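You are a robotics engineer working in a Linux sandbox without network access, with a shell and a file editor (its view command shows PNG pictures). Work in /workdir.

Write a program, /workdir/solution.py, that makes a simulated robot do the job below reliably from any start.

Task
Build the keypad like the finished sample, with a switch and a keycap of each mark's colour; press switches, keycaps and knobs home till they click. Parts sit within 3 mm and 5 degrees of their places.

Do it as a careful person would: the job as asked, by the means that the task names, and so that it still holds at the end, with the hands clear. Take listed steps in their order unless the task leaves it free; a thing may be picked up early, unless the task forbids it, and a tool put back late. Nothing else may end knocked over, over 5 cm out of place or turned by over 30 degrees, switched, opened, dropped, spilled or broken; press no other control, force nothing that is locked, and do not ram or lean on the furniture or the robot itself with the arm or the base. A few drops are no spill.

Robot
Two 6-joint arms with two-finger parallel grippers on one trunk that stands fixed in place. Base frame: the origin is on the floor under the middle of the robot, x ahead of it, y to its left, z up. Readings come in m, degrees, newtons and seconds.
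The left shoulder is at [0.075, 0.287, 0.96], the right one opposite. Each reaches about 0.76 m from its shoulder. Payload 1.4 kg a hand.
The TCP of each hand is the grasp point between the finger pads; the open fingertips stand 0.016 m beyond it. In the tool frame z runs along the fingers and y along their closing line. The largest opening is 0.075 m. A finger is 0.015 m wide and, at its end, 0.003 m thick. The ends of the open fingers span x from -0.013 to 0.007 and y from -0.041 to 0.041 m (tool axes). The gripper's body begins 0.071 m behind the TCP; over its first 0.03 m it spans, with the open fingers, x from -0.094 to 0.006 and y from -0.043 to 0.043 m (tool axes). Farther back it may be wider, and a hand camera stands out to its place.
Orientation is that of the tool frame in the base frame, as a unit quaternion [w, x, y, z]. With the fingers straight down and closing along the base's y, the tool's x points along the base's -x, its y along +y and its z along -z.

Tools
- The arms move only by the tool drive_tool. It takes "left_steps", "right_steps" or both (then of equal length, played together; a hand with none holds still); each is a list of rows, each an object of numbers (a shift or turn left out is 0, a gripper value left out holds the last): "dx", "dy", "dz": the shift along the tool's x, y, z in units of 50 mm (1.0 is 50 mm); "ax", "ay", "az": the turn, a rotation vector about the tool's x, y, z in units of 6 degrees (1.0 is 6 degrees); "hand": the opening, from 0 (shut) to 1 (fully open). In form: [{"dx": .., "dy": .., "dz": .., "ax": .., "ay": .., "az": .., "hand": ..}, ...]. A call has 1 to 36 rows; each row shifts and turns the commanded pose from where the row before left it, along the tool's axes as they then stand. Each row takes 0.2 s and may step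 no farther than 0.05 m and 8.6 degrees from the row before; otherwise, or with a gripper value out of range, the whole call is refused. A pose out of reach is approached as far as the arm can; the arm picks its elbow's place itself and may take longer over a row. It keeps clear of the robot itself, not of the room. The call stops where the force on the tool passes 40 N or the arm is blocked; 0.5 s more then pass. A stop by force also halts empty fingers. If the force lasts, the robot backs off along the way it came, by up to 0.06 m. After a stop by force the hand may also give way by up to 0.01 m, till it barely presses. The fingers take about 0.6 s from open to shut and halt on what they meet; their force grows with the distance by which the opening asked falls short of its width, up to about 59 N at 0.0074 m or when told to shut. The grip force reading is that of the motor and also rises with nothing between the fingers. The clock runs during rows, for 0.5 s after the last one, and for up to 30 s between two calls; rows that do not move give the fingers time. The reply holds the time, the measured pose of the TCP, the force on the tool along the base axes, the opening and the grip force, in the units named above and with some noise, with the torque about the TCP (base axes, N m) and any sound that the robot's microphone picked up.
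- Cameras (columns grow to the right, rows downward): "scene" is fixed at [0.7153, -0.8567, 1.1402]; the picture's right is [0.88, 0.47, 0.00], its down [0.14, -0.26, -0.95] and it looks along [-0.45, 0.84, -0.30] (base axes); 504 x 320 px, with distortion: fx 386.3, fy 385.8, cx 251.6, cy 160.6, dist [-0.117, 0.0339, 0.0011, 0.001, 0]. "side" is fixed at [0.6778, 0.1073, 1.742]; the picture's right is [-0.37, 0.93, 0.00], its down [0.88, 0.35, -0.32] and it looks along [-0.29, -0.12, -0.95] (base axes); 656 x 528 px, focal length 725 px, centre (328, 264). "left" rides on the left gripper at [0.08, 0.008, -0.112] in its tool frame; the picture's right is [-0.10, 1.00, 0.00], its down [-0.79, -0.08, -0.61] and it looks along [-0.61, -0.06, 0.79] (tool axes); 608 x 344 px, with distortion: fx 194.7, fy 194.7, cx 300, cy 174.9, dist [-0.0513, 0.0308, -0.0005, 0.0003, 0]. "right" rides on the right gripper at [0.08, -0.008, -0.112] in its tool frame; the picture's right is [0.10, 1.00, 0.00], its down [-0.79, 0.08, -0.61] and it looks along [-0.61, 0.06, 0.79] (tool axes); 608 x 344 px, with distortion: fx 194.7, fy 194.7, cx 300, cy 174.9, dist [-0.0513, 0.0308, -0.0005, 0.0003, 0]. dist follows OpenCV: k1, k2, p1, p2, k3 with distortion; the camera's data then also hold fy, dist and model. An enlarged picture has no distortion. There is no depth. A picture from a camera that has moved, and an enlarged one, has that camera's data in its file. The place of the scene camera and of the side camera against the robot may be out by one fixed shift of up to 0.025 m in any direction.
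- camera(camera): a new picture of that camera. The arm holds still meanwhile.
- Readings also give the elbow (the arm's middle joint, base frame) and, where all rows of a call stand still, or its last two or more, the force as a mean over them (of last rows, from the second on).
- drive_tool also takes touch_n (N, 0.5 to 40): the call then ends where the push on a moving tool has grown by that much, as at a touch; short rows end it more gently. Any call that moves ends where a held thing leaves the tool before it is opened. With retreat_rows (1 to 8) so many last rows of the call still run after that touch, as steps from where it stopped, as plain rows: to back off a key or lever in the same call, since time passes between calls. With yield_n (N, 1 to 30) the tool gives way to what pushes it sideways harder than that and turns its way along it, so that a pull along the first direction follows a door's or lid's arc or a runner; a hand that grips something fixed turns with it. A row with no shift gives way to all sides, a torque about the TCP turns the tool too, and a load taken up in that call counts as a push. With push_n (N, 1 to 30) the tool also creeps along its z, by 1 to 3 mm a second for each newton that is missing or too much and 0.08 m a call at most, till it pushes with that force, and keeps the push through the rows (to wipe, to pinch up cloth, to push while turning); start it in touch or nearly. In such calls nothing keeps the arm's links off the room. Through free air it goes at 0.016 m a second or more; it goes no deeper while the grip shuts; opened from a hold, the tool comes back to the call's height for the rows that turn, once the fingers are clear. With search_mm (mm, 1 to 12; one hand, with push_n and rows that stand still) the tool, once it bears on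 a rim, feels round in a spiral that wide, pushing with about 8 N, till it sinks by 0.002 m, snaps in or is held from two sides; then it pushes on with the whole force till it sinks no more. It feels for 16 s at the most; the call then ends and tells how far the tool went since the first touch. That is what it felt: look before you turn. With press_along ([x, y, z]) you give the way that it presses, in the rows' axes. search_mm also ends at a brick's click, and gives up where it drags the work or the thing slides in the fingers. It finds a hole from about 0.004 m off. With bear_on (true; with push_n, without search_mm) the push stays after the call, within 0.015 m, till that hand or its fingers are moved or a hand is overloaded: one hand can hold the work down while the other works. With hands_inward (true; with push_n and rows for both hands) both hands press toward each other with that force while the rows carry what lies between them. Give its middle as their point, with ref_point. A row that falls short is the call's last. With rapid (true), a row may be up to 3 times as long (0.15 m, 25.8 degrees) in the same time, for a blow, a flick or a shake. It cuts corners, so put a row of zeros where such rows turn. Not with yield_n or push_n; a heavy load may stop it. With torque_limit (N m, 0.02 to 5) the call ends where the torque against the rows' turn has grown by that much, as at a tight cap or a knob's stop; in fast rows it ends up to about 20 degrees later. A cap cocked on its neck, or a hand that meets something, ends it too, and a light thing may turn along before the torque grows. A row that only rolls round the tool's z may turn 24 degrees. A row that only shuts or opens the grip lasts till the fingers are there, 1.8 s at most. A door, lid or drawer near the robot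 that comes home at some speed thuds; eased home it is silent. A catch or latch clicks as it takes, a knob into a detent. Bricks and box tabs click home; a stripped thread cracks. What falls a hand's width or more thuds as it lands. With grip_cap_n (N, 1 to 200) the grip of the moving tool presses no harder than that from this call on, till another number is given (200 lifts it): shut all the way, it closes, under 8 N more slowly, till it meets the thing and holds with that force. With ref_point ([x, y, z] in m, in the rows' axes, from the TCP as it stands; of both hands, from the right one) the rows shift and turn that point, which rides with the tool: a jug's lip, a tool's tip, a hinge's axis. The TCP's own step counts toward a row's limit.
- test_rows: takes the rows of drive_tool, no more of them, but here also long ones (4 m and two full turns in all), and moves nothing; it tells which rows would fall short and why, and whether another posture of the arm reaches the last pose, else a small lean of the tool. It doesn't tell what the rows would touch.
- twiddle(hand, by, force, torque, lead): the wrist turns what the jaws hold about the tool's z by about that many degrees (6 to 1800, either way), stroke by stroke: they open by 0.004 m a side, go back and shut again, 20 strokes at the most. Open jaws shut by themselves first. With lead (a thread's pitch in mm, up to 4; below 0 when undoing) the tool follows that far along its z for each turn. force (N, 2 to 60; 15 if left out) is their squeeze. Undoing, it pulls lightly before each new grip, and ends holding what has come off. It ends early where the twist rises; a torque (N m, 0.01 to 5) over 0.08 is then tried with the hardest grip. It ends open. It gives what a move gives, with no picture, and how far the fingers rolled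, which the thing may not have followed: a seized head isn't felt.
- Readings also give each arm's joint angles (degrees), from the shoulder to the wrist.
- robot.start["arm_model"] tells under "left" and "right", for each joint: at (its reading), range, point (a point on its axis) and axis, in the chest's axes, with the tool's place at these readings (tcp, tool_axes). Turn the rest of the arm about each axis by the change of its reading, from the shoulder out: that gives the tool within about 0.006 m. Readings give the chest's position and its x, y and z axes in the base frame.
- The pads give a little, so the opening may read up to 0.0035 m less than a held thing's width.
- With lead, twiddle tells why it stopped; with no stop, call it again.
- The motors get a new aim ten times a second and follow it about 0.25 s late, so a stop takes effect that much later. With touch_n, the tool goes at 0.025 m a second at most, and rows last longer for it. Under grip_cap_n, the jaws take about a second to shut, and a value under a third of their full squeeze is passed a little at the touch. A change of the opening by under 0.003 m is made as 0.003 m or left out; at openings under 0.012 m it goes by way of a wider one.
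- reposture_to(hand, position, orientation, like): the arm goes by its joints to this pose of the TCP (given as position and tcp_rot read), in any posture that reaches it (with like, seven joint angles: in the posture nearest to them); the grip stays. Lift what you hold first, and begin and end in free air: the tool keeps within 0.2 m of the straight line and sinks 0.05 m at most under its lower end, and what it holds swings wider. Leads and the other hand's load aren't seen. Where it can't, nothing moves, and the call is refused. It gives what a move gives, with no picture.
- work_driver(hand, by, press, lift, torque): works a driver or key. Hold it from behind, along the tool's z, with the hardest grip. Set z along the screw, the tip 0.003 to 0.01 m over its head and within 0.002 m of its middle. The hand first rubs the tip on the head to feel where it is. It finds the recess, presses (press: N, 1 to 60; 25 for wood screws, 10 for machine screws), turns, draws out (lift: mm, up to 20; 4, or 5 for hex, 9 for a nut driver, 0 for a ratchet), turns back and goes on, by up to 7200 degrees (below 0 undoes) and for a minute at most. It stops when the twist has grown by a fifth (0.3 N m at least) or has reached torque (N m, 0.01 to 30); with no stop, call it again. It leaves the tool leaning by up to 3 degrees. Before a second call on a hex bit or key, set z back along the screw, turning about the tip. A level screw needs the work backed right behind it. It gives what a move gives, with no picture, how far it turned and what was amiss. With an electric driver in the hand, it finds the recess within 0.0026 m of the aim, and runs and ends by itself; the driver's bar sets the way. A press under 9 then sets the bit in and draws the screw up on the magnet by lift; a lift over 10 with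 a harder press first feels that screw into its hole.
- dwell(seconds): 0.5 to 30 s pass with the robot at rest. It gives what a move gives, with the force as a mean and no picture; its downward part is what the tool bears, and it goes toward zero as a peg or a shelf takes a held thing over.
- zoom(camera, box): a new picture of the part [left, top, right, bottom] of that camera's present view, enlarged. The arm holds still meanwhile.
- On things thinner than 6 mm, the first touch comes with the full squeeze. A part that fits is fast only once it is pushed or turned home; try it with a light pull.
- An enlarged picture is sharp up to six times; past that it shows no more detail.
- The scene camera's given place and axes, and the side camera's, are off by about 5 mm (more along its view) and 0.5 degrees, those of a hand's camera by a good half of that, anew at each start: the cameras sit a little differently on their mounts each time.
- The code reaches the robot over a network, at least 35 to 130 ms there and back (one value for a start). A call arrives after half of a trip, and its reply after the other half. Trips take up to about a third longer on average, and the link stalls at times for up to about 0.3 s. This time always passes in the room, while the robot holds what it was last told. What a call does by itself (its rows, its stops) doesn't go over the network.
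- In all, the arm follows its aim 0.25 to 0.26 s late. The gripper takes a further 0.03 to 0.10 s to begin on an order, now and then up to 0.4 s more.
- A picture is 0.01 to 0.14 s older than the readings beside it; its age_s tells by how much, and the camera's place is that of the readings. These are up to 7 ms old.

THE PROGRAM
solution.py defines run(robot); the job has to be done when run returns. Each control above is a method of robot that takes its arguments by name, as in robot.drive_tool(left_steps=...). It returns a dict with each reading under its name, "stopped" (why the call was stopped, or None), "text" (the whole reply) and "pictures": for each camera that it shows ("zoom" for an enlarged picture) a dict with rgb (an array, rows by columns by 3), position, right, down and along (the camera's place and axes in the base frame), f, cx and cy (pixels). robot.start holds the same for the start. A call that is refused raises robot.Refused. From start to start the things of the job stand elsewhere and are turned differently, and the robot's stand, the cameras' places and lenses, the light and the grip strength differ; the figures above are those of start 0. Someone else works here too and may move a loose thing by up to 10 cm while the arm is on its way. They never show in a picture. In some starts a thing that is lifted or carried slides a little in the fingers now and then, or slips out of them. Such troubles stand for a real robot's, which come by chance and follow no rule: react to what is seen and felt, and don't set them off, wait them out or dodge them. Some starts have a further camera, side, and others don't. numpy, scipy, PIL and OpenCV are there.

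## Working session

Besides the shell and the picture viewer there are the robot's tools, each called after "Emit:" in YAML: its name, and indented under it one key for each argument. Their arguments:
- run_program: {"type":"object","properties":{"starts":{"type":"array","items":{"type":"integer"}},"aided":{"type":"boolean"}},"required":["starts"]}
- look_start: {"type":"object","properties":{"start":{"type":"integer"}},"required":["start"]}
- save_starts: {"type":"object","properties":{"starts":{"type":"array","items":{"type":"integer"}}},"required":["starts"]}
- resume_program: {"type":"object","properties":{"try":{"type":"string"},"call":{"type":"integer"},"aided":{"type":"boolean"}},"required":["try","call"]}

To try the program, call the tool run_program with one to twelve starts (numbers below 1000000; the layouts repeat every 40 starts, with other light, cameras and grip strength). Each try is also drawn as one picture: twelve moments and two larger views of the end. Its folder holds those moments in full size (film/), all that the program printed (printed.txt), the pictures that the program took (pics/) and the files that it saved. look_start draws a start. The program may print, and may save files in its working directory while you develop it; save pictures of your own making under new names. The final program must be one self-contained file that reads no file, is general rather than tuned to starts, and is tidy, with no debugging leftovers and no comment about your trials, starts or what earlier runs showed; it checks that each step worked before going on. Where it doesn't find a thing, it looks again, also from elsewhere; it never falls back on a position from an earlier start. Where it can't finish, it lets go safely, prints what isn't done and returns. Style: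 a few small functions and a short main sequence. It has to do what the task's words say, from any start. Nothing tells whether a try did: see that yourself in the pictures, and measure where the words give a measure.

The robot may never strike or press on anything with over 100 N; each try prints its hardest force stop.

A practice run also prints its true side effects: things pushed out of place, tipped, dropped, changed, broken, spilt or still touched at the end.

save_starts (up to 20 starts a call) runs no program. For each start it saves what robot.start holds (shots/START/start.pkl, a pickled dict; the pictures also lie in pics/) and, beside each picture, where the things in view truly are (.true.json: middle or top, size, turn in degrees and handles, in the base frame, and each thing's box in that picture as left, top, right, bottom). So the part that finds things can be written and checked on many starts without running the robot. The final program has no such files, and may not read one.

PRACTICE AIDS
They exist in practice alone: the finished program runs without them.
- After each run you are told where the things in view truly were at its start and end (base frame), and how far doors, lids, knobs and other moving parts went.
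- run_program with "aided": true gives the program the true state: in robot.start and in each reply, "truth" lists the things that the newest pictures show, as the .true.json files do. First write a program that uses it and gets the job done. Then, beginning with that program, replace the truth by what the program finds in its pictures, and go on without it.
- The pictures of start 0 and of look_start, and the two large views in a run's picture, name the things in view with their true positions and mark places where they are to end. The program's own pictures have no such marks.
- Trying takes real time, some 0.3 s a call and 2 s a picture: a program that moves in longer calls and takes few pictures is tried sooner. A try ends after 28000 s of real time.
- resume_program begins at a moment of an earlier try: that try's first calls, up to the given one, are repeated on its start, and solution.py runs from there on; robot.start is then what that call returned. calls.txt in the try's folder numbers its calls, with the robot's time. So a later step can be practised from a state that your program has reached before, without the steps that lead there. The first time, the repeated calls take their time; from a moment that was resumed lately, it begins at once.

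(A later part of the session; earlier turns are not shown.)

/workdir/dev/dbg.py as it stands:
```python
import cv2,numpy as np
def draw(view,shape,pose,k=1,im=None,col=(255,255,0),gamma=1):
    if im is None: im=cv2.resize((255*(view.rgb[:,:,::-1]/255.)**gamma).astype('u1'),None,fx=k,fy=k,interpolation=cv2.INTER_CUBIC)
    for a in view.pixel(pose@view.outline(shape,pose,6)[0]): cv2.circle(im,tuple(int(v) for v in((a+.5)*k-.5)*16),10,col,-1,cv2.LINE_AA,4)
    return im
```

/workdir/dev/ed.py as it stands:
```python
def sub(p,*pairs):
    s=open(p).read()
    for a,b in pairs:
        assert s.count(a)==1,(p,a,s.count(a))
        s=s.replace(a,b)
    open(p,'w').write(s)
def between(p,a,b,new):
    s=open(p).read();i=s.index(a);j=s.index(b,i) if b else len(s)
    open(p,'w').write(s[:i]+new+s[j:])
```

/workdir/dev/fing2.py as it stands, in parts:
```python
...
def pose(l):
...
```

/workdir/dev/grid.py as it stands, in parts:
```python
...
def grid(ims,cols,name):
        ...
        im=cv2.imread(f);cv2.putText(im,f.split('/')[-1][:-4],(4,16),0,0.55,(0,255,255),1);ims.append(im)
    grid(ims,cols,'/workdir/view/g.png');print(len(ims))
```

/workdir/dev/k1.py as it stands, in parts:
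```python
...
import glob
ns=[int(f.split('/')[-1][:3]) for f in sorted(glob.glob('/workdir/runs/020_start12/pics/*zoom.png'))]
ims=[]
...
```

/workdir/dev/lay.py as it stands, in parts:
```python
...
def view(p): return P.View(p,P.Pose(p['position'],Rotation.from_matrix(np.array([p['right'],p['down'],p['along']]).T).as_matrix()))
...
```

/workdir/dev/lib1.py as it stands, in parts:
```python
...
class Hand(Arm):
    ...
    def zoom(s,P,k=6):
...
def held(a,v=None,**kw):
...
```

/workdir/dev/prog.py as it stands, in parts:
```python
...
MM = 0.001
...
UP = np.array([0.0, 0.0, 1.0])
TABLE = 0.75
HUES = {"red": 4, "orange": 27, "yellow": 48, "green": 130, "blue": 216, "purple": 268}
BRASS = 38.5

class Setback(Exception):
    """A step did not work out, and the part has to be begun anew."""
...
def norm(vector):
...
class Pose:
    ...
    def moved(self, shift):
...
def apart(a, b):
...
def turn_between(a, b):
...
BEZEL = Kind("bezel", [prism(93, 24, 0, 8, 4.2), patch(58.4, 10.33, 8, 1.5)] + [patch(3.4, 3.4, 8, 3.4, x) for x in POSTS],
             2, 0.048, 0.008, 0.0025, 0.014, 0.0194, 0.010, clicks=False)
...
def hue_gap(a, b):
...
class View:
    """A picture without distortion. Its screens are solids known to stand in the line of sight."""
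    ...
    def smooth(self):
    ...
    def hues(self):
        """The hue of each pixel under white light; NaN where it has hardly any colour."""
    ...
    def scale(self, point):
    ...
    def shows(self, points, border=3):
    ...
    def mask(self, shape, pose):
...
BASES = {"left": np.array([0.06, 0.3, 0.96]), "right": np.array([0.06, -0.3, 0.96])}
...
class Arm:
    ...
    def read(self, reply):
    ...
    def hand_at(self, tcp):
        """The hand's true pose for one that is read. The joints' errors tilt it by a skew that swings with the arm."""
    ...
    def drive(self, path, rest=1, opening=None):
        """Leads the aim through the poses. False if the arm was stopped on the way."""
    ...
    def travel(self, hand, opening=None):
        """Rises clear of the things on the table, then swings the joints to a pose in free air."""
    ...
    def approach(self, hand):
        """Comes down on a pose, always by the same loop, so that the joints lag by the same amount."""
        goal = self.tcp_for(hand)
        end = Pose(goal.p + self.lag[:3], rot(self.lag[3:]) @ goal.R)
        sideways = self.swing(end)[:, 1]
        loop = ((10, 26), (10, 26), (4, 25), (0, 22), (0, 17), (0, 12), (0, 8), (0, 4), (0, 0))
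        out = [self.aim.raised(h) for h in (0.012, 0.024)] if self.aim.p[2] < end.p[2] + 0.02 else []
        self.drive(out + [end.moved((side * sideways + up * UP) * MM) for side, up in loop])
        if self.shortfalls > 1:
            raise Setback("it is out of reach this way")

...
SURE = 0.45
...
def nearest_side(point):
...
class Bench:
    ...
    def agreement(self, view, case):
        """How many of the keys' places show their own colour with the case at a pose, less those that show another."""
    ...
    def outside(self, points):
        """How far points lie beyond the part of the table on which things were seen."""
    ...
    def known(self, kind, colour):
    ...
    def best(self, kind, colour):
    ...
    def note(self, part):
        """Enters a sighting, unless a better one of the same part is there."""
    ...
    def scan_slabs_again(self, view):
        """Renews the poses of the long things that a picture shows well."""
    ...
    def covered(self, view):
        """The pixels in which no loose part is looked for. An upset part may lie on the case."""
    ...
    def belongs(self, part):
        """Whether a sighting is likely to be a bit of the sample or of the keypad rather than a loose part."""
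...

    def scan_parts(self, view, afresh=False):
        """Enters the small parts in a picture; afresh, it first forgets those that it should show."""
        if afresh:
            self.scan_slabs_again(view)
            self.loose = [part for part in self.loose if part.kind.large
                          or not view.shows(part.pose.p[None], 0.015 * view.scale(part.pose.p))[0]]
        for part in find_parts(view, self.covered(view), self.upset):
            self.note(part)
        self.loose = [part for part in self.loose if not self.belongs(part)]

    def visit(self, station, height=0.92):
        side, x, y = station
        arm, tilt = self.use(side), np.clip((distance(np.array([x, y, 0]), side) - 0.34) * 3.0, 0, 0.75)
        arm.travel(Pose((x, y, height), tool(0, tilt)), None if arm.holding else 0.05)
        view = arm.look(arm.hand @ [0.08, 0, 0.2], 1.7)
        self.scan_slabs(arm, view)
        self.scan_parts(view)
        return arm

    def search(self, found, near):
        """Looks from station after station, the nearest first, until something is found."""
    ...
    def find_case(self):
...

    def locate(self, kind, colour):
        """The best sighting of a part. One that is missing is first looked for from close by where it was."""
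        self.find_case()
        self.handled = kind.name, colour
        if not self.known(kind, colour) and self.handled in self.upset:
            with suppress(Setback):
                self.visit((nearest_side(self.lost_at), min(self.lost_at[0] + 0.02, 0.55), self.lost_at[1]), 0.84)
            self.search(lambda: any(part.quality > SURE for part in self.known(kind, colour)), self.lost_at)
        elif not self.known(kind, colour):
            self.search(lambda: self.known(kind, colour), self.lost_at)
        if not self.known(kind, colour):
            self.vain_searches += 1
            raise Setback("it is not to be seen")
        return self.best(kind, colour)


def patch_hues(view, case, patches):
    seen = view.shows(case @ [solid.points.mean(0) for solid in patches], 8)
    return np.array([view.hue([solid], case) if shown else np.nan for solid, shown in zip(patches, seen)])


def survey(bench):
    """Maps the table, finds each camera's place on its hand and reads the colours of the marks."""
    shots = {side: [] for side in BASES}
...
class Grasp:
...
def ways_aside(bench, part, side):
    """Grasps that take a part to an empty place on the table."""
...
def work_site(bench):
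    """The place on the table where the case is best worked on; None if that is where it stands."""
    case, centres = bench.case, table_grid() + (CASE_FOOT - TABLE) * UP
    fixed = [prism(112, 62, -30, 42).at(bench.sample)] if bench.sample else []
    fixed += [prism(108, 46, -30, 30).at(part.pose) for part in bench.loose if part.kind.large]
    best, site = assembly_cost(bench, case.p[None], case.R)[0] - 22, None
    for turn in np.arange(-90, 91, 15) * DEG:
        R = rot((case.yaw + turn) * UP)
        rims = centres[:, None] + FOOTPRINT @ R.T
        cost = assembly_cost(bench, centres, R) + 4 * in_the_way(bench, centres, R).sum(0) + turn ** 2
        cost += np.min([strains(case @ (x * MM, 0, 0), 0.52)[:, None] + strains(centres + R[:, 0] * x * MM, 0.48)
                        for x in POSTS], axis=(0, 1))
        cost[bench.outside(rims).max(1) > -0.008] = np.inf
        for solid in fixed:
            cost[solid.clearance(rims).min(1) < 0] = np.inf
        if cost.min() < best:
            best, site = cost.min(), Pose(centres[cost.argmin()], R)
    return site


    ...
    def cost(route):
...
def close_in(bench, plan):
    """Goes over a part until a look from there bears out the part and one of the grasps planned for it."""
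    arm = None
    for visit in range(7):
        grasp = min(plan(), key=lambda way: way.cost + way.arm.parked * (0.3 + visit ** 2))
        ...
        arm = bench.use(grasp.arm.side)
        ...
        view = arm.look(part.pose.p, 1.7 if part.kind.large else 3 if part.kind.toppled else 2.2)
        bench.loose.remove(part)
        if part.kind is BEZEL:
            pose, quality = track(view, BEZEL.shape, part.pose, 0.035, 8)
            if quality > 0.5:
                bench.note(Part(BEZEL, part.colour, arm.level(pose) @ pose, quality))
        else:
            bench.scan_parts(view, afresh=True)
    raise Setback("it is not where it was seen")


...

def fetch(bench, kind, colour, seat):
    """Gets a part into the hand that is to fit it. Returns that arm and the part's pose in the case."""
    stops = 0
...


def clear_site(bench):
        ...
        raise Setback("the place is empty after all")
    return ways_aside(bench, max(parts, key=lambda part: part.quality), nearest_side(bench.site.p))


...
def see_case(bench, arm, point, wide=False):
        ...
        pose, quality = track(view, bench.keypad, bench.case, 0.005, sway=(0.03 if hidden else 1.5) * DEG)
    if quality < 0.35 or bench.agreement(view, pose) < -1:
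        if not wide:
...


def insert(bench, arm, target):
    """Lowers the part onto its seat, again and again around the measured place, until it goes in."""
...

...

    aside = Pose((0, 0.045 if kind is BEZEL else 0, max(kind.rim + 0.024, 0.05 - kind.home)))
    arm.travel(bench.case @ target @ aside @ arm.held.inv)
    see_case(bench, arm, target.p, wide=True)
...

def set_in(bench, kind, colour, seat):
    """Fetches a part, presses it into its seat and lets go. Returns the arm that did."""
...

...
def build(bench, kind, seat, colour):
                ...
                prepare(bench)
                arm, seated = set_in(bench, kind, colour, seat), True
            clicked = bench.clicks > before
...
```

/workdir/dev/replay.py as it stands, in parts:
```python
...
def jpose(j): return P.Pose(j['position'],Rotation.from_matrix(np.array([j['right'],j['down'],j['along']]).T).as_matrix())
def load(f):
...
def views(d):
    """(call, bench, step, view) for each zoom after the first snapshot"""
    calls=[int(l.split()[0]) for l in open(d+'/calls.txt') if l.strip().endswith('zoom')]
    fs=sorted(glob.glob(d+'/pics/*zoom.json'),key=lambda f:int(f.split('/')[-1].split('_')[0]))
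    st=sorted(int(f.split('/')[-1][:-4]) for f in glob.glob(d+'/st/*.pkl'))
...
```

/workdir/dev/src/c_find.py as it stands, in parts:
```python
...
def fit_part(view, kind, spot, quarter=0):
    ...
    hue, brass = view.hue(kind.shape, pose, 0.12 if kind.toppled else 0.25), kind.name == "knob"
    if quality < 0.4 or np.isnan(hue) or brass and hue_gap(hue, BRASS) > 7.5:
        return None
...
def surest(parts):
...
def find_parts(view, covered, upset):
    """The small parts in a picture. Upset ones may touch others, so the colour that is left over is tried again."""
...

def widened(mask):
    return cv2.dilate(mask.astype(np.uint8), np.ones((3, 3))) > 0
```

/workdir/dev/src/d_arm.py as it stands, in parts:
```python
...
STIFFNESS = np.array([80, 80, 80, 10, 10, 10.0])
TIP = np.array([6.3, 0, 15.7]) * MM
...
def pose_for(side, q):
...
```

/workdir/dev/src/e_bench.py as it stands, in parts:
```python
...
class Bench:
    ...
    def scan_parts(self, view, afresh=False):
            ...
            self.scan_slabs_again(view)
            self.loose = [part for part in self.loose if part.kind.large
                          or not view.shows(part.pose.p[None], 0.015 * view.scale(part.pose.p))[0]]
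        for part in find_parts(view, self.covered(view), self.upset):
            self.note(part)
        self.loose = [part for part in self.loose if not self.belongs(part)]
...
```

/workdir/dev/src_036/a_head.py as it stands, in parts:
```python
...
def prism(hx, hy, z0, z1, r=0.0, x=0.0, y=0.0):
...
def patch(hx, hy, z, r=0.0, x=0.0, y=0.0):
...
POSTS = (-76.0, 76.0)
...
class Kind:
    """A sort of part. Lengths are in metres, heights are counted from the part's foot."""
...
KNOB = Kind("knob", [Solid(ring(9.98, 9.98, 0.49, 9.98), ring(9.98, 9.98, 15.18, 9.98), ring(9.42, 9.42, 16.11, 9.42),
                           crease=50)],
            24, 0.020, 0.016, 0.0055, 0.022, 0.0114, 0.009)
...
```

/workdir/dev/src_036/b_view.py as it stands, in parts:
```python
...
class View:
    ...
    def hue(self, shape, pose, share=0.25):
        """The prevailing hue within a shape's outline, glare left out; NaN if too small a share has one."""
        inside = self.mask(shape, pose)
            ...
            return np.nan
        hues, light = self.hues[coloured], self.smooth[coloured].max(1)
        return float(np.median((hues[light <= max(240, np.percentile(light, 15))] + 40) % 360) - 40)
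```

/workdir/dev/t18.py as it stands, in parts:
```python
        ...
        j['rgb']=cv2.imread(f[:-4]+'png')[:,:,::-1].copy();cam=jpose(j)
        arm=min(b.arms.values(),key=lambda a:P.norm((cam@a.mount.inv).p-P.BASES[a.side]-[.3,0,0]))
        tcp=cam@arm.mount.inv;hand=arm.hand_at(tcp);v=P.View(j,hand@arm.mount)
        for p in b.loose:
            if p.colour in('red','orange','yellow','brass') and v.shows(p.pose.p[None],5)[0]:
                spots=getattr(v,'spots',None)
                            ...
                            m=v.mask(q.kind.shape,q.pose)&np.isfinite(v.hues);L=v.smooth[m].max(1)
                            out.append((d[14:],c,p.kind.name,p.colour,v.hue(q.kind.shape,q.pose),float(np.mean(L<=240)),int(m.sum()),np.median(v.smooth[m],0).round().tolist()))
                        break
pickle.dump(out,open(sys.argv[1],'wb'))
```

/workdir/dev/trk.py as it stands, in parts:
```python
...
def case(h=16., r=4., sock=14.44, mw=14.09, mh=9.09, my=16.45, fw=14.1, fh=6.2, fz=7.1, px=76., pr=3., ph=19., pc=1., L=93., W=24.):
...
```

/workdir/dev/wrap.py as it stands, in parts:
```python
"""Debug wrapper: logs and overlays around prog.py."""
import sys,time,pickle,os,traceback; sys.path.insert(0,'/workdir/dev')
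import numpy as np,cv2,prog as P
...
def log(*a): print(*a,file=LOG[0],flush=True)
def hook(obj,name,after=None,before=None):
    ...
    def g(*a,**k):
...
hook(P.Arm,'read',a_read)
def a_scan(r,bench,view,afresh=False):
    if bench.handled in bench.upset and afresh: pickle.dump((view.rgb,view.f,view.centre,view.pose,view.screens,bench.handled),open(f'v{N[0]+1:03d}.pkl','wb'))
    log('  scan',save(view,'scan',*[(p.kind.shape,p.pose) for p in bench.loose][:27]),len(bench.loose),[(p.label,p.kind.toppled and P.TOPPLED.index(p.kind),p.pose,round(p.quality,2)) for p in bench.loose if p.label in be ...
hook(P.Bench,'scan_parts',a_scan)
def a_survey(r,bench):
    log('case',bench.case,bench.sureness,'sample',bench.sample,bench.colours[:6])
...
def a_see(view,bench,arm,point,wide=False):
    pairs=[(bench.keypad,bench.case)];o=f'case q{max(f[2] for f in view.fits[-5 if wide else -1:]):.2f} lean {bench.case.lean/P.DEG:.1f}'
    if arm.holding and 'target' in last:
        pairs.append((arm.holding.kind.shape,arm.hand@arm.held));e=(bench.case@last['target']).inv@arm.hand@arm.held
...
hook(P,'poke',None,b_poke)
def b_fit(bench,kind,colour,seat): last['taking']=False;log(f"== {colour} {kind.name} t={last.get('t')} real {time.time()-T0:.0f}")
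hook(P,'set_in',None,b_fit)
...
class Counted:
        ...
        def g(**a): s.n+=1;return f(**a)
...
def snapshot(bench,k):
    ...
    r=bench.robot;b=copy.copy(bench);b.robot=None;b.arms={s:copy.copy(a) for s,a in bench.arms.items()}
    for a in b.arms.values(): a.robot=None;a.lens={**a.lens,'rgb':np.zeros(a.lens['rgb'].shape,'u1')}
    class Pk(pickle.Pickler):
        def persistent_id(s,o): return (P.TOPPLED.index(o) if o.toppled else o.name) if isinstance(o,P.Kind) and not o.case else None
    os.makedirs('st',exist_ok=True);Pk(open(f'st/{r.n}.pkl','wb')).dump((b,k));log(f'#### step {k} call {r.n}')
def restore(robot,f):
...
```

```bash
cd /workdir/dev; cp -r src src_037; cp prog.py prog_037.py; python3 - <<'EOF'
from ed import *
sub('src/a_head.py',('"orange": 27, "yellow": 48','"orange": 29, "yellow": 50'))
sub('src/c_find.py',('''def widened(mask):''','''def past_glare(view, part, earlier):
    """Glare shifts hues, so a part in glare keeps the colour that it was seen with before, or else counts for less."""
    if np.mean(view.smooth[view.mask(part.kind.shape, part.pose)].max(1) > 240) < 0.75:
        return part
    alike = [other for other in earlier if other.kind.name == part.kind.name and apart(other.pose, part.pose) < 0.025]
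    return replace(part, colour=surest(alike).colour) if alike else replace(part, quality=part.quality / 2)


def widened(mask):'''))
between('src/e_bench.py','    def scan_parts(','    def visit(','''    def scan_parts(self, view, sought=None):
        """Enters the small parts in a picture. If one is sought there, all that should show are first forgotten."""
        earlier = self.loose
        if sought:
            self.scan_slabs_again(view)
            self.loose = [part for part in earlier if part.kind.large or part is not sought
                          and not view.shows(part.pose.p[None], 0.015 * view.scale(part.pose.p))[0]]
        for part in find_parts(view, self.covered(view), self.upset):
            self.note(past_glare(view, part, earlier))
        self.loose = [part for part in self.loose if not self.belongs(part)]

''')
between('src/e_bench.py','    def locate(','def patch_hues','''    def locate(self, kind, colour):
        """The best sighting of a part, which is looked for if there is none."""
        self.find_case()
        self.handled = kind.name, colour
        if not self.known(kind, colour):
            self.look_for(kind, colour)
        if not self.known(kind, colour):
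            self.vain_searches += 1
            raise Setback("it is not to be seen")
        return self.best(kind, colour)

    def look_for(self, kind, colour):
        """Searches for a part, first from close by if it was upset. It may have been taken for another one."""
        upset = (kind.name, colour) in self.upset
        for part in self.loose:
            part.quality *= 1 if part.kind.large else 0.6
        if upset:
            with suppress(Setback):
                self.visit((nearest_side(self.lost_at), min(self.lost_at[0] + 0.02, 0.55), self.lost_at[1]), 0.84)
        self.search(lambda: any(part.quality > SURE * upset for part in self.known(kind, colour)), self.lost_at)


''')
sub('src/d_arm.py',('''        self.drive(out + [end.moved((side * sideways + up * UP) * MM) for side, up in loop])
''','''        if not self.drive(out + [end.moved((side * sideways + up * UP) * MM) for side, up in loop]):
            raise Setback("the arm is blocked")
'''))
sub('src/g_job.py',('''        bench.loose.remove(part)
        if part.kind is BEZEL:
''','''        if part.kind is BEZEL:
            bench.loose.remove(part)
'''),('bench.scan_parts(view, afresh=True)','bench.scan_parts(view, sought=part)'),
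('''    return ways_aside(bench, max(parts, key=lambda part: part.quality), nearest_side(bench.site.p))''',
'''    nearest = min(parts, key=lambda part: norm((part.pose.p - bench.lost_at)[:2]))
    return ways_aside(bench, nearest, nearest_side(bench.site.p))'''),
('''    if quality < 0.35 or bench.agreement(view, pose) < -1:''','''    if quality < 0.35 or bench.agreement(view, pose) < (2 if wide and hidden else -1):'''),
('''    aside = Pose((0, 0.045 if kind is BEZEL else 0, max(kind.rim + 0.024, 0.05 - kind.home)))
    arm.travel(bench.case @ target @ aside @ arm.held.inv)''',
'''    aside = np.copysign(0.058, ((bench.case @ target).inv @ BASES[arm.side])[1]) if kind is BEZEL else 0
    arm.travel(bench.case @ target @ Pose((0, aside, max(kind.rim + 0.024, 0.05 - kind.home))) @ arm.held.inv)'''),
('''    try:
        yield
''','''    bench.handled = None
    try:
        yield
'''),
('def fetch(bench, kind, colour, seat)','def fetch(bench, kind, seat, colour)'),
('def set_in(bench, kind, colour, seat)','def set_in(bench, kind, seat, colour)'),
('fetch(bench, kind, colour, seat)\n    before','fetch(bench, kind, seat, colour)\n    before'),
('set_in(bench, kind, colour, seat), True','set_in(bench, kind, seat, colour), True'))
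sub('src/f_plan.py',('''        cost[bench.outside(rims).max(1) > -0.008] = np.inf
''','''        if bench.site:
            cost += 5 * np.minimum(1, norm(centres - bench.site.p) / 0.06 + 2 * turn_between(Pose(R=R), bench.site))
        cost[bench.outside(rims).max(1) > -0.008] = np.inf
'''))
sub('wrap.py',('def a_scan(r,bench,view,afresh=False):','def a_scan(r,bench,view,sought=None):'),('in bench.upset and afresh','in bench.upset and sought'),
('def b_fit(bench,kind,colour,seat)','def b_fit(bench,kind,seat,colour)'),
("lean {bench.case.lean/P.DEG:.1f}'\n","lean {bench.case.lean/P.DEG:.1f} agree {bench.agreement(view,bench.case)}'\n"),
("def a_survey(","hook(P,'past_glare',lambda r,view,part,earlier:r is not part and log('  GLARE',part.label,part.pose,round(part.quality,2),'->',r.colour,round(r.quality,2)))\ndef a_survey("))
EOF
sh mk.sh; python3 - <<'EOF'
import sys,json,cv2,numpy as np; sys.path.insert(0,'/workdir/dev')
import wrap,prog as P,glob
from replay import jpose
d='/workdir/runs/037_start4023'
b,k=wrap.restore(None,d+'/st/468.pkl')
calls=[int(l.split()[0]) for l in open(d+'/calls.txt') if l.strip().endswith('zoom')]
fs=sorted(glob.glob(d+'/pics/*zoom.json'),key=lambda f:int(f.split('/')[-1].split('_')[0]))
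f=fs[calls.index(471)];j=json.load(open(f));j['rgb']=cv2.imread(f[:-4]+'png')[:,:,::-1].copy()
arm=b.arms['right'];v=P.View(j,arm.hand_at(jpose(j)@arm.mount.inv)@arm.mount)
for p in P.find_parts(v,np.zeros(v.rgb.shape[:2],bool),set()):
    print(p.label,p.pose,p.quality,np.mean(v.smooth[v.mask(p.kind.shape,p.pose)].max(1)>240),P.past_glare(v,p,b.loose).label)
EOF
```

```text
('keycap', 'yellow') <[ 551.8 -157.4  746.5] [ 0.7  1.9 14. ]> 0.8205645084381104 0.0 ('keycap', 'yellow')
('keycap', 'purple') <[ 621.5 -197.8  747.6] [-1.1 -1.2 77.3]> 0.79311001449718 0.0 ('keycap', 'purple')
```

```bash
cd /workdir/dev; python3 - <<'EOF'
import sys,json,cv2,numpy as np; sys.path.insert(0,'/workdir/dev')
import wrap,prog as P,glob
from replay import jpose
d='/workdir/runs/037_start4023'
calls=[int(l.split()[0]) for l in open(d+'/calls.txt') if l.strip().endswith('zoom')]
fs=sorted(glob.glob(d+'/pics/*zoom.json'),key=lambda f:int(f.split('/')[-1].split('_')[0]))
f=fs[calls.index(471)];im=cv2.imread(f)
print(im.shape,im.reshape(-1,3).max(0)[::-1]);print(im[5:45:4,385,::-1]);print(im[15,345:430:6,::-1])
ims=[]
for c in (471,474,477,524,574,645):
    if c in calls:
        x=cv2.imread(fs[calls.index(c)]);print(c,x.reshape(-1,3).max(0)[::-1]);ims.append(cv2.resize(x,(608,344)))
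from grid import grid
grid(ims,2,'/workdir/view/g.png')
for d in sorted(glob.glob('/workdir/runs/037*')):
    fs=sorted(glob.glob(d+'/pics/*zoom.png'))[::6]
    m=np.array([np.percentile(cv2.imread(f).reshape(-1,3),99.9,axis=0)[::-1] for f in fs]);print(d,np.percentile(m[:,0],[10,50,90,100]))
EOF
```

```text
Traceback (most recent call last):
  File "<stdin>", line 8, in <module>
AttributeError: 'NoneType' object has no attribute 'shape'
```

View /workdir/view/g.png

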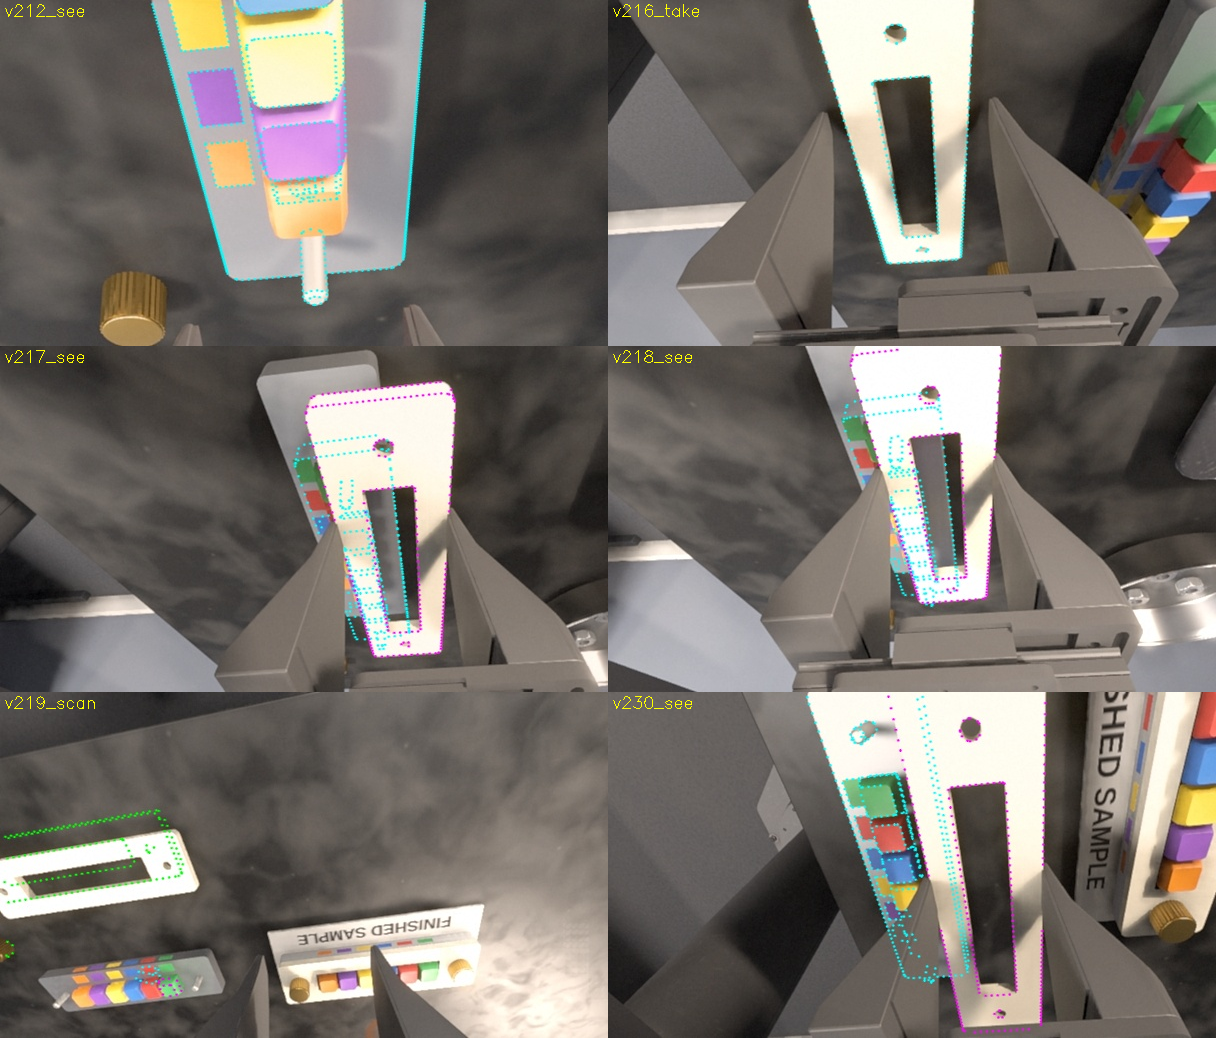

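```bash
cd /workdir/dev; python3 - <<'EOF'
import sys,json,cv2,numpy as np,glob
d='/workdir/runs/037_start4023'
calls=[int(l.split()[0]) for l in open(d+'/calls.txt') if l.strip().endswith('zoom')]
fs=sorted(glob.glob(d+'/pics/*zoom.png'),key=lambda f:int(f.split('/')[-1].split('_')[0]))
f=fs[calls.index(471)];im=cv2.imread(f)
print(im.shape,im.reshape(-1,3).max(0)[::-1]);print(im[5:45:4,385,::-1].tolist());print(im[15,345:430:6,::-1].tolist())
ims=[]
for c in (471,474,524,574,645):
    if c in calls:
        x=cv2.imread(fs[calls.index(c)]);print(c,x.reshape(-1,3).max(0)[::-1]);ims.append(cv2.resize(x,(608,344)))
from grid import grid
grid(ims,2,'/workdir/view/g.png')
for d in sorted(glob.glob('/workdir/runs/037*')):
    fs=sorted(glob.glob(d+'/pics/*zoom.png'))[::6]
    m=np.array([np.percentile(cv2.imread(f).reshape(-1,3),99.9,axis=0)[::-1] for f in fs]);print(d,np.percentile(m[:,0],[10,50,90,100]))
EOF
```

```text
(346, 608, 3) [232 221 243]
[[211, 203, 151], [212, 204, 151], [215, 206, 152], [214, 204, 153], [210, 200, 147], [212, 205, 151], [214, 204, 152], [212, 202, 151], [61, 37, 27], [58, 43, 43]]
[[41, 32, 33], [38, 14, 15], [156, 117, 75], [212, 210, 158], [211, 208, 155], [211, 206, 154], [213, 205, 152], [213, 205, 151], [211, 200, 148], [211, 201, 147], [212, 200, 147], [209, 197, 142], [216, 211, 165], [62, 44, 42], [51, 43, 42]]
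471 [232 221 243]
474 [206 176 235]
524 [231 224 225]
574 [229 225 225]
645 [243 231 232]
/workdir/runs/037_start3018 [242.9 255.  255.  255. ]
/workdir/runs/037_start4021 [180. 255. 255. 255.]
/workdir/runs/037_start4023 [216. 232. 248. 255.]
/workdir/runs/037_start4024 [237.3 255.  255.  255. ]
/workdir/runs/037_start4025 [210.4 251.5 255.  255. ]
/workdir/runs/037_start4026 [188.9 248.  255.  255. ]
/workdir/runs/037_start4027 [180.9 216.5 233.3 235. ]
/workdir/runs/037_start4028 [216. 255. 255. 255.]
```

View /workdir/view/g.png

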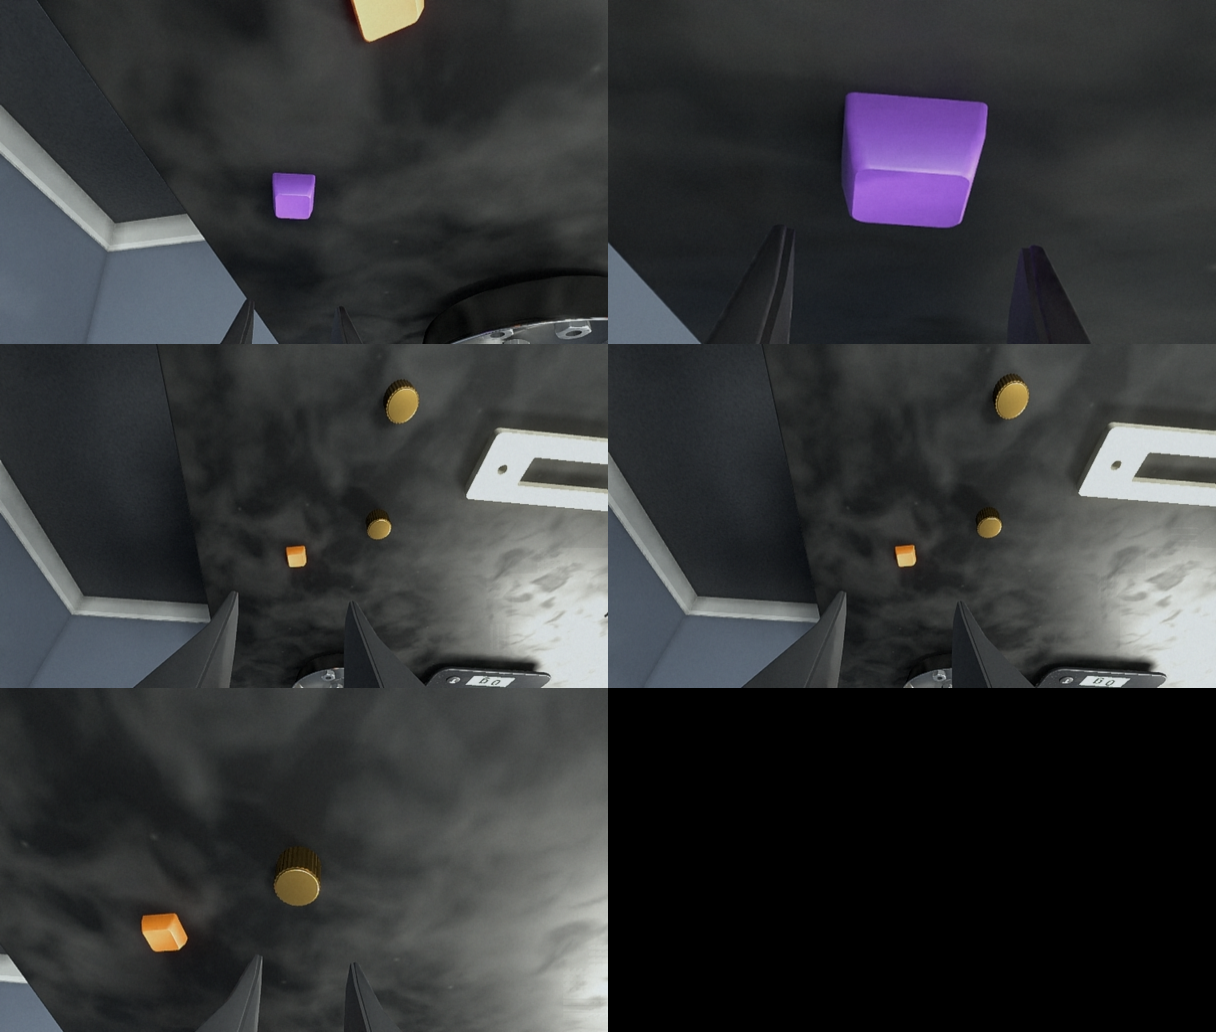

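```bash
cd /workdir/dev; python3 - <<'EOF'
from ed import *
sub('t18.py',("if p.colour in('red','orange','yellow','brass') and v.shows(p.pose.p[None],5)[0]:","if p.colour in('red','orange','yellow','brass') and v.shows(p.pose.p[None],-25)[0]:"),
("np.median(v.smooth[m],0).round().tolist()))","v.smooth[v.mask(q.kind.shape,q.pose)].astype('f2'),v.hues[v.mask(q.kind.shape,q.pose)].astype('f2')))"),
("        arm=min(","        for a in b.arms.values():\n            if isinstance(a.skew,P.Pose): a.skew=np.zeros(3)\n        arm=min("),
("                        break\n","                        break\n    pickle.dump(out,open(sys.argv[1],'wb'))\n"))
EOF
ls ../runs | awk -F_ '{print $1}' | uniq -c | tail -14 | tr '\n' ' '
(OMP_NUM_THREADS=1 timeout 560 python3 t18.py h1.pkl '037_*' '036_*' '035_*' & OMP_NUM_THREADS=1 timeout 560 python3 t18.py h2.pkl '033_*' '032_*' '031_*' '030_*' '029_*'; wait) 2>&1 | tail -5
```

```text
      4 024       3 025       3 026       1 027       1 028       8 029       8 030       1 031       6 032       4 033       2 034       2 035       3 036       8 037 
```

```bash
cd /workdir/dev; cat > t19.py <<'EOF'
import pickle,numpy as np,glob,cv2
o=sum((pickle.load(open(f,'rb')) for f in glob.glob('/workdir/dev/h[12].pkl')),[])
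o=[(r[:3]+('orange',)+r[4:] if r[0]=='037_start4023' and r[1]>471 and r[3]=='yellow' else r) for r in o if -30<r[4]<80]
print(len(o))
def est(r,mode,q):
    px=r[7].astype('f4');h=r[8].astype('f4');ok=np.isfinite(h);px,h=px[ok],(h[ok]+40)%360-40
    c=np.ptp(px,axis=1);v=px.max(1)
    key={'chroma':c,'sat':c/v,'dark':-v,'sc':c*c/v,'soft':c/(v+40)}[mode]
    return np.median(h[key>=np.percentile(key,q)])
for mode,q in (('chroma',0),('chroma',60),('chroma',80),('sat',60),('sat',80),('dark',50),('sc',60),('sc',80),('soft',60),('soft',80)):
    s=f'{mode}{q}'.ljust(9)
    for c in ('red','orange','yellow','brass'):
        h=[est(r,mode,q) for r in o if r[3]==c];s+=f' {c[0]} {np.percentile(h,[0,1,50,99,100]).round(0).astype(int)}'
    print(s)
def sat(r):
    px=r[7].astype('f4');return np.percentile(np.ptp(px,axis=1)/px.max(1),75)
for c in ('red','orange','yellow','brass'):
  for k in('switch','keycap','knob'):
    x=[sat(r) for r in o if r[3]==c and r[2]==k]
    if x: print(c,k,len(x),np.percentile(x,[0,1,5,50,100]).round(2))
for r in o:
    if r[3]=='orange' and r[4]>34: print(r[:4],round(r[4]),round(est(r,'soft',70)),round(sat(r),2))
EOF
python3 t19.py
```

```text
2951
chroma0   r [ 1  2  3  8 28] o [22 24 28 38 50] y [ 4 45 49 60 70] b [33 36 39 41 43]
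chroma60  r [ 2  2  3  6 31] o [23 24 29 35 55] y [ 4 45 49 57 64] b [34 37 39 45 49]
chroma80  r [ 2  2  3  6 30] o [24 25 29 34 55] y [ 4 45 49 57 64] b [33 37 39 46 53]
sat60     r [ 0  2  3  6 29] o [21 24 28 32 49] y [ 3 45 48 52 59] b [30 34 39 40 41]
sat80     r [-2  1  3  5 29] o [21 24 28 31 49] y [ 3 44 48 52 55] b [27 32 38 40 41]
dark50    r [ 0  1  3  7 26] o [20 23 27 32 47] y [ 3 44 47 53 79] b [32 35 39 40 41]
sc60      r [ 2  2  3  6 31] o [23 24 29 34 55] y [ 4 45 49 56 64] b [33 36 39 43 46]
sc80      r [ 1  2  3  6 30] o [24 25 29 32 55] y [ 4 45 49 54 58] b [31 36 39 44 47]
soft60    r [ 2  2  3  6 30] o [22 24 28 33 51] y [ 3 45 48 52 61] b [31 35 39 41 42]
soft80    r [ 1  2  3  6 30] o [23 25 28 31 55] y [ 3 45 48 53 56] b [30 35 39 41 42]
red switch 125 [0.49 0.5  0.56 0.73 0.81]
red keycap 352 [0.44 0.56 0.65 0.75 0.89]
orange switch 372 [0.44 0.5  0.58 0.81 0.91]
orange keycap 503 [0.31 0.55 0.67 0.82 0.9 ]
yellow switch 267 [0.36 0.42 0.55 0.79 0.9 ]
yellow keycap 399 [0.37 0.44 0.62 0.79 0.88]
brass knob 933 [0.35 0.54 0.57 0.69 0.85]
('029_start1051', 23, 'keycap', 'orange') 47 55 0.71
('037_start3018', 19, 'switch', 'orange') 36 32 0.48
('037_start4023', 471, 'keycap', 'orange') 42 29 0.31
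('037_start4023', 524, 'keycap', 'orange') 35 28 0.74
('037_start4023', 574, 'keycap', 'orange') 35 28 0.73
('037_start4027', 21, 'switch', 'orange') 35 33 0.57
('037_start4027', 348, 'keycap', 'orange') 35 29 0.52
('036_start3018', 19, 'switch', 'orange') 35 32 0.46
```

```bash
cd /workdir/dev; python3 - <<'EOF'
from ed import *
sub('src/a_head.py',('"orange": 29, "yellow": 50','"orange": 28, "yellow": 49'))
between('src/c_find.py','def past_glare','def widened','')
sub('src/b_view.py',('''        """The prevailing hue within a shape's outline, glare left out; NaN if too small a share has one."""''',
'''        """The prevailing hue within a shape's outline, taken where glare pales it least; NaN if too little has one."""'''),
('''        hues, light = self.hues[coloured], self.smooth[coloured].max(1)
        return float(np.median((hues[light <= max(240, np.percentile(light, 15))] + 40) % 360) - 40)
''','''        hues, pixels = (self.hues[coloured] + 40) % 360 - 40, self.smooth[coloured]
        purity = np.ptp(pixels, axis=1) / (pixels.max(1) + 40) * (np.abs(hues - np.median(hues)) < 30)
        return float(np.median(hues[purity >= np.percentile(purity, 75)]))
'''))
sub('src/e_bench.py',('        earlier = self.loose\n',''),('for part in earlier if part.kind.large','for part in self.loose if part.kind.large'),('self.note(past_glare(view, part, earlier))','self.note(part)'))
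s=open('wrap.py').read();s=''.join(l for l in s.splitlines(True) if 'past_glare' not in l);open('wrap.py','w').write(s)
EOF
sh mk.sh; cat t8.py | head -40; python3 - <<'EOF'
import pickle,numpy as np,glob
o=sum((pickle.load(open(f,'rb')) for f in glob.glob('/workdir/dev/h[12].pkl')),[])
o=[(r[:3]+('orange',)+r[4:] if r[0]=='037_start4023' and r[1]>471 and r[3]=='yellow' else r) for r in o if -30<r[4]<80]
def est(r):
    px=r[7].astype('f4');h=r[8].astype('f4');ok=np.isfinite(h);px,h=px[ok],(h[ok]+40)%360-40
    p=np.ptp(px,axis=1)/(px.max(1)+40)*(abs(h-np.median(h))<30)
    return np.median(h[p>=np.percentile(p,75)])
for c in ('red','orange','yellow','brass'):
    h=np.sort([est(r) for r in o if r[3]==c]);print(c,h[:8].round(),h[-8:].round())
print([(r[:4],round(est(r))) for r in o if r[3]=='brass' and est(r)<32.5 or r[3]=='orange' and est(r)>34 or r[3]=='yellow' and est(r)<42 or r[3]=='red' and est(r)>12])
EOF
```

```text
from t5 import *
# offline: cost of the best pick for every part, and of the best placing
for s in map(int,sys.argv[1:]):
    b=bench_for(s);site=P.work_site(b);o=[]
    if site: b.site=site;g=P.cheapest(P.ways_to_site(b));o.append(f'case:{g.cost:.0f}');b.case=site;b.loose=[p for p in b.loose if p not in P.blockers(b)]
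    for (kind,seat),c in zip(P.SEATS,b.colours):
        p=b.best(kind,c)
        if p:
            g=P.cheapest(P.ways_to_seat(b,p,seat,True));o.append(f"{g.cost:.0f}{'*' if g.stop else ''}");b.loose.remove(p)
        b.fitted.append((kind,seat))
    print(s,*o,flush=True)
red [1. 2. 2. 2. 2. 2. 2. 2.] [ 5.  5.  6.  6.  6. 29. 30. 30.]
orange [23. 23. 23. 23. 23. 24. 24. 24.] [32. 32. 32. 32. 32. 32. 33. 55.]
yellow [ 3. 44. 44. 44. 44. 45. 45. 45.] [53. 53. 53. 54. 54. 55. 55. 57.]
brass [30. 32. 32. 33. 33. 33. 33. 34.] [41. 41. 41. 41. 41. 41. 41. 42.]
[(('029_start1051', 23, 'keycap', 'orange'), 55), (('037_start3018', 164, 'knob', 'brass'), 32), (('036_start3015', 959, 'switch', 'yellow'), 3), (('036_start3018', 24, 'knob', 'brass'), 30), (('036_start3018', 99, 'knob', 'brass'), 32), (('035_start3009', 400, 'keycap', 'red'), 29), (('035_start3009', 628, 'keycap', 'red'), 30), (('035_start3009', 642, 'keycap', 'red'), 30)]
```

```bash
cd /workdir/dev; python3 - <<'EOF'
from ed import *
sub('src/a_head.py',('BRASS = 38.5','BRASS = 38'))
sub('src/c_find.py',('hue_gap(hue, BRASS) > 7.5','hue_gap(hue, BRASS) > 7'))
EOF
sh mk.sh; awk 'length>120{print FILENAME": "FNR": "length": "$0}' src/*.py; cat > lint.py <<'EOF'
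import ast,re,sys
s=open('/workdir/dev/prog.py').read();t=ast.parse(s)
names=set()
for n in ast.walk(t):
    if isinstance(n,(ast.FunctionDef,ast.ClassDef)): names.add(n.name)
    if isinstance(n,ast.Name) and isinstance(n.ctx,ast.Store): names.add(n.id)
    if isinstance(n,ast.Attribute) and isinstance(n.ctx,ast.Store): names.add(n.attr)
    if isinstance(n,(ast.Import,ast.ImportFrom)): names|={a.asname or a.name for a in n.names}
print('once:',[n for n in names if len(re.findall(r'\b'+re.escape(n)+r'\b',s))<2])
for f in ast.walk(t):
    if isinstance(f,ast.FunctionDef):
        st={n.id for n in ast.walk(f) if isinstance(n,ast.Name) and isinstance(n.ctx,ast.Store)}|{a.arg for a in f.args.args}
        ld={n.id for n in ast.walk(f) if isinstance(n,ast.Name) and isinstance(n.ctx,ast.Load)}
        if st-ld-{'_','self'}: print(f.name,st-ld-{'_'})
        if f.end_lineno-f.lineno>24: print('long',f.name,f.end_lineno-f.lineno)
ld={n.attr for n in ast.walk(t) if isinstance(n,ast.Attribute) and isinstance(n.ctx,ast.Load)}
print('attrs never read',{n.attr for n in ast.walk(t) if isinstance(n,ast.Attribute) and isinstance(n.ctx,ast.Store)}-ld)
EOF
python3 lint.py
```

```text
src/a_head.py: 208: 123: BEZEL = Kind("bezel", [prism(93, 24, 0, 8, 4.2), patch(58.4, 10.33, 8, 1.5)] + [patch(3.4, 3.4, 8, 3.4, x) for x in POSTS],
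src/d_arm.py: 180: 121:         return np.array([(pose_for(self.side, q + d) @ TIP - here) @ force / 1e-6 for d in np.eye(6) * 1e-6]) / STIFFNESS
src/e_bench.py: 181: 128:                 return fitted and name == "case" or part.quality < (0.3 if name == "case" and part.label in self.upset else 0.6)
src/g_job.py: 33: 122:     tolerance = np.array([1.5, 2.5, 0.55 if kind.turns == 4 else 1.0]) * MM * (1.7 if kind is KNOB or kind.toppled else 1)
once: ['run', '__matmul__']
long insert 32
scan_slabs {'hues'}
attrs never read set()
```

```bash
cd /workdir/dev; python3 - <<'EOF'
from ed import *
sub('src/a_head.py',('''BEZEL = Kind("bezel", [prism(93, 24, 0, 8, 4.2), patch(58.4, 10.33, 8, 1.5)] + [patch(3.4, 3.4, 8, 3.4, x) for x in POSTS],''',
'''BEZEL = Kind("bezel", [prism(93, 24, 0, 8, 4.2), patch(58.4, 10.33, 8, 1.5)]
             + [patch(3.4, 3.4, 8, 3.4, x) for x in POSTS],'''))
sub('src/d_arm.py',('''        return np.array([(pose_for(self.side, q + d) @ TIP - here) @ force / 1e-6 for d in np.eye(6) * 1e-6]) / STIFFNESS''',
'''        levers = np.array([pose_for(self.side, q + step) @ TIP - here for step in np.eye(6) * 1e-6]) / 1e-6
        return levers @ force / STIFFNESS'''))
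sub('src/e_bench.py',('''                return fitted and name == "case" or part.quality < (0.3 if name == "case" and part.label in self.upset else 0.6)''',
'''                fallen = name == "case" and part.label in self.upset
                return fitted and name == "case" or part.quality < (0.3 if fallen else 0.6)'''))
sub('src/g_job.py',('''    tolerance = np.array([1.5, 2.5, 0.55 if kind.turns == 4 else 1.0]) * MM * (1.7 if kind is KNOB or kind.toppled else 1)''',
'''    tolerance = np.array([1.5, 2.5, 0.55 if kind.turns == 4 else 1.0]) * MM
    tolerance *= 1.7 if kind is KNOB or kind.toppled else 1'''))
EOF
sh mk.sh; python3 lint.py; python3 -c "import wrap"; cat ../solution.py
```

```text
once: ['__matmul__', 'run']
long insert 32
scan_slabs {'hues'}
attrs never read set()
import sys; sys.path.insert(0,'/workdir/dev')
import wrap
run=wrap.run
```

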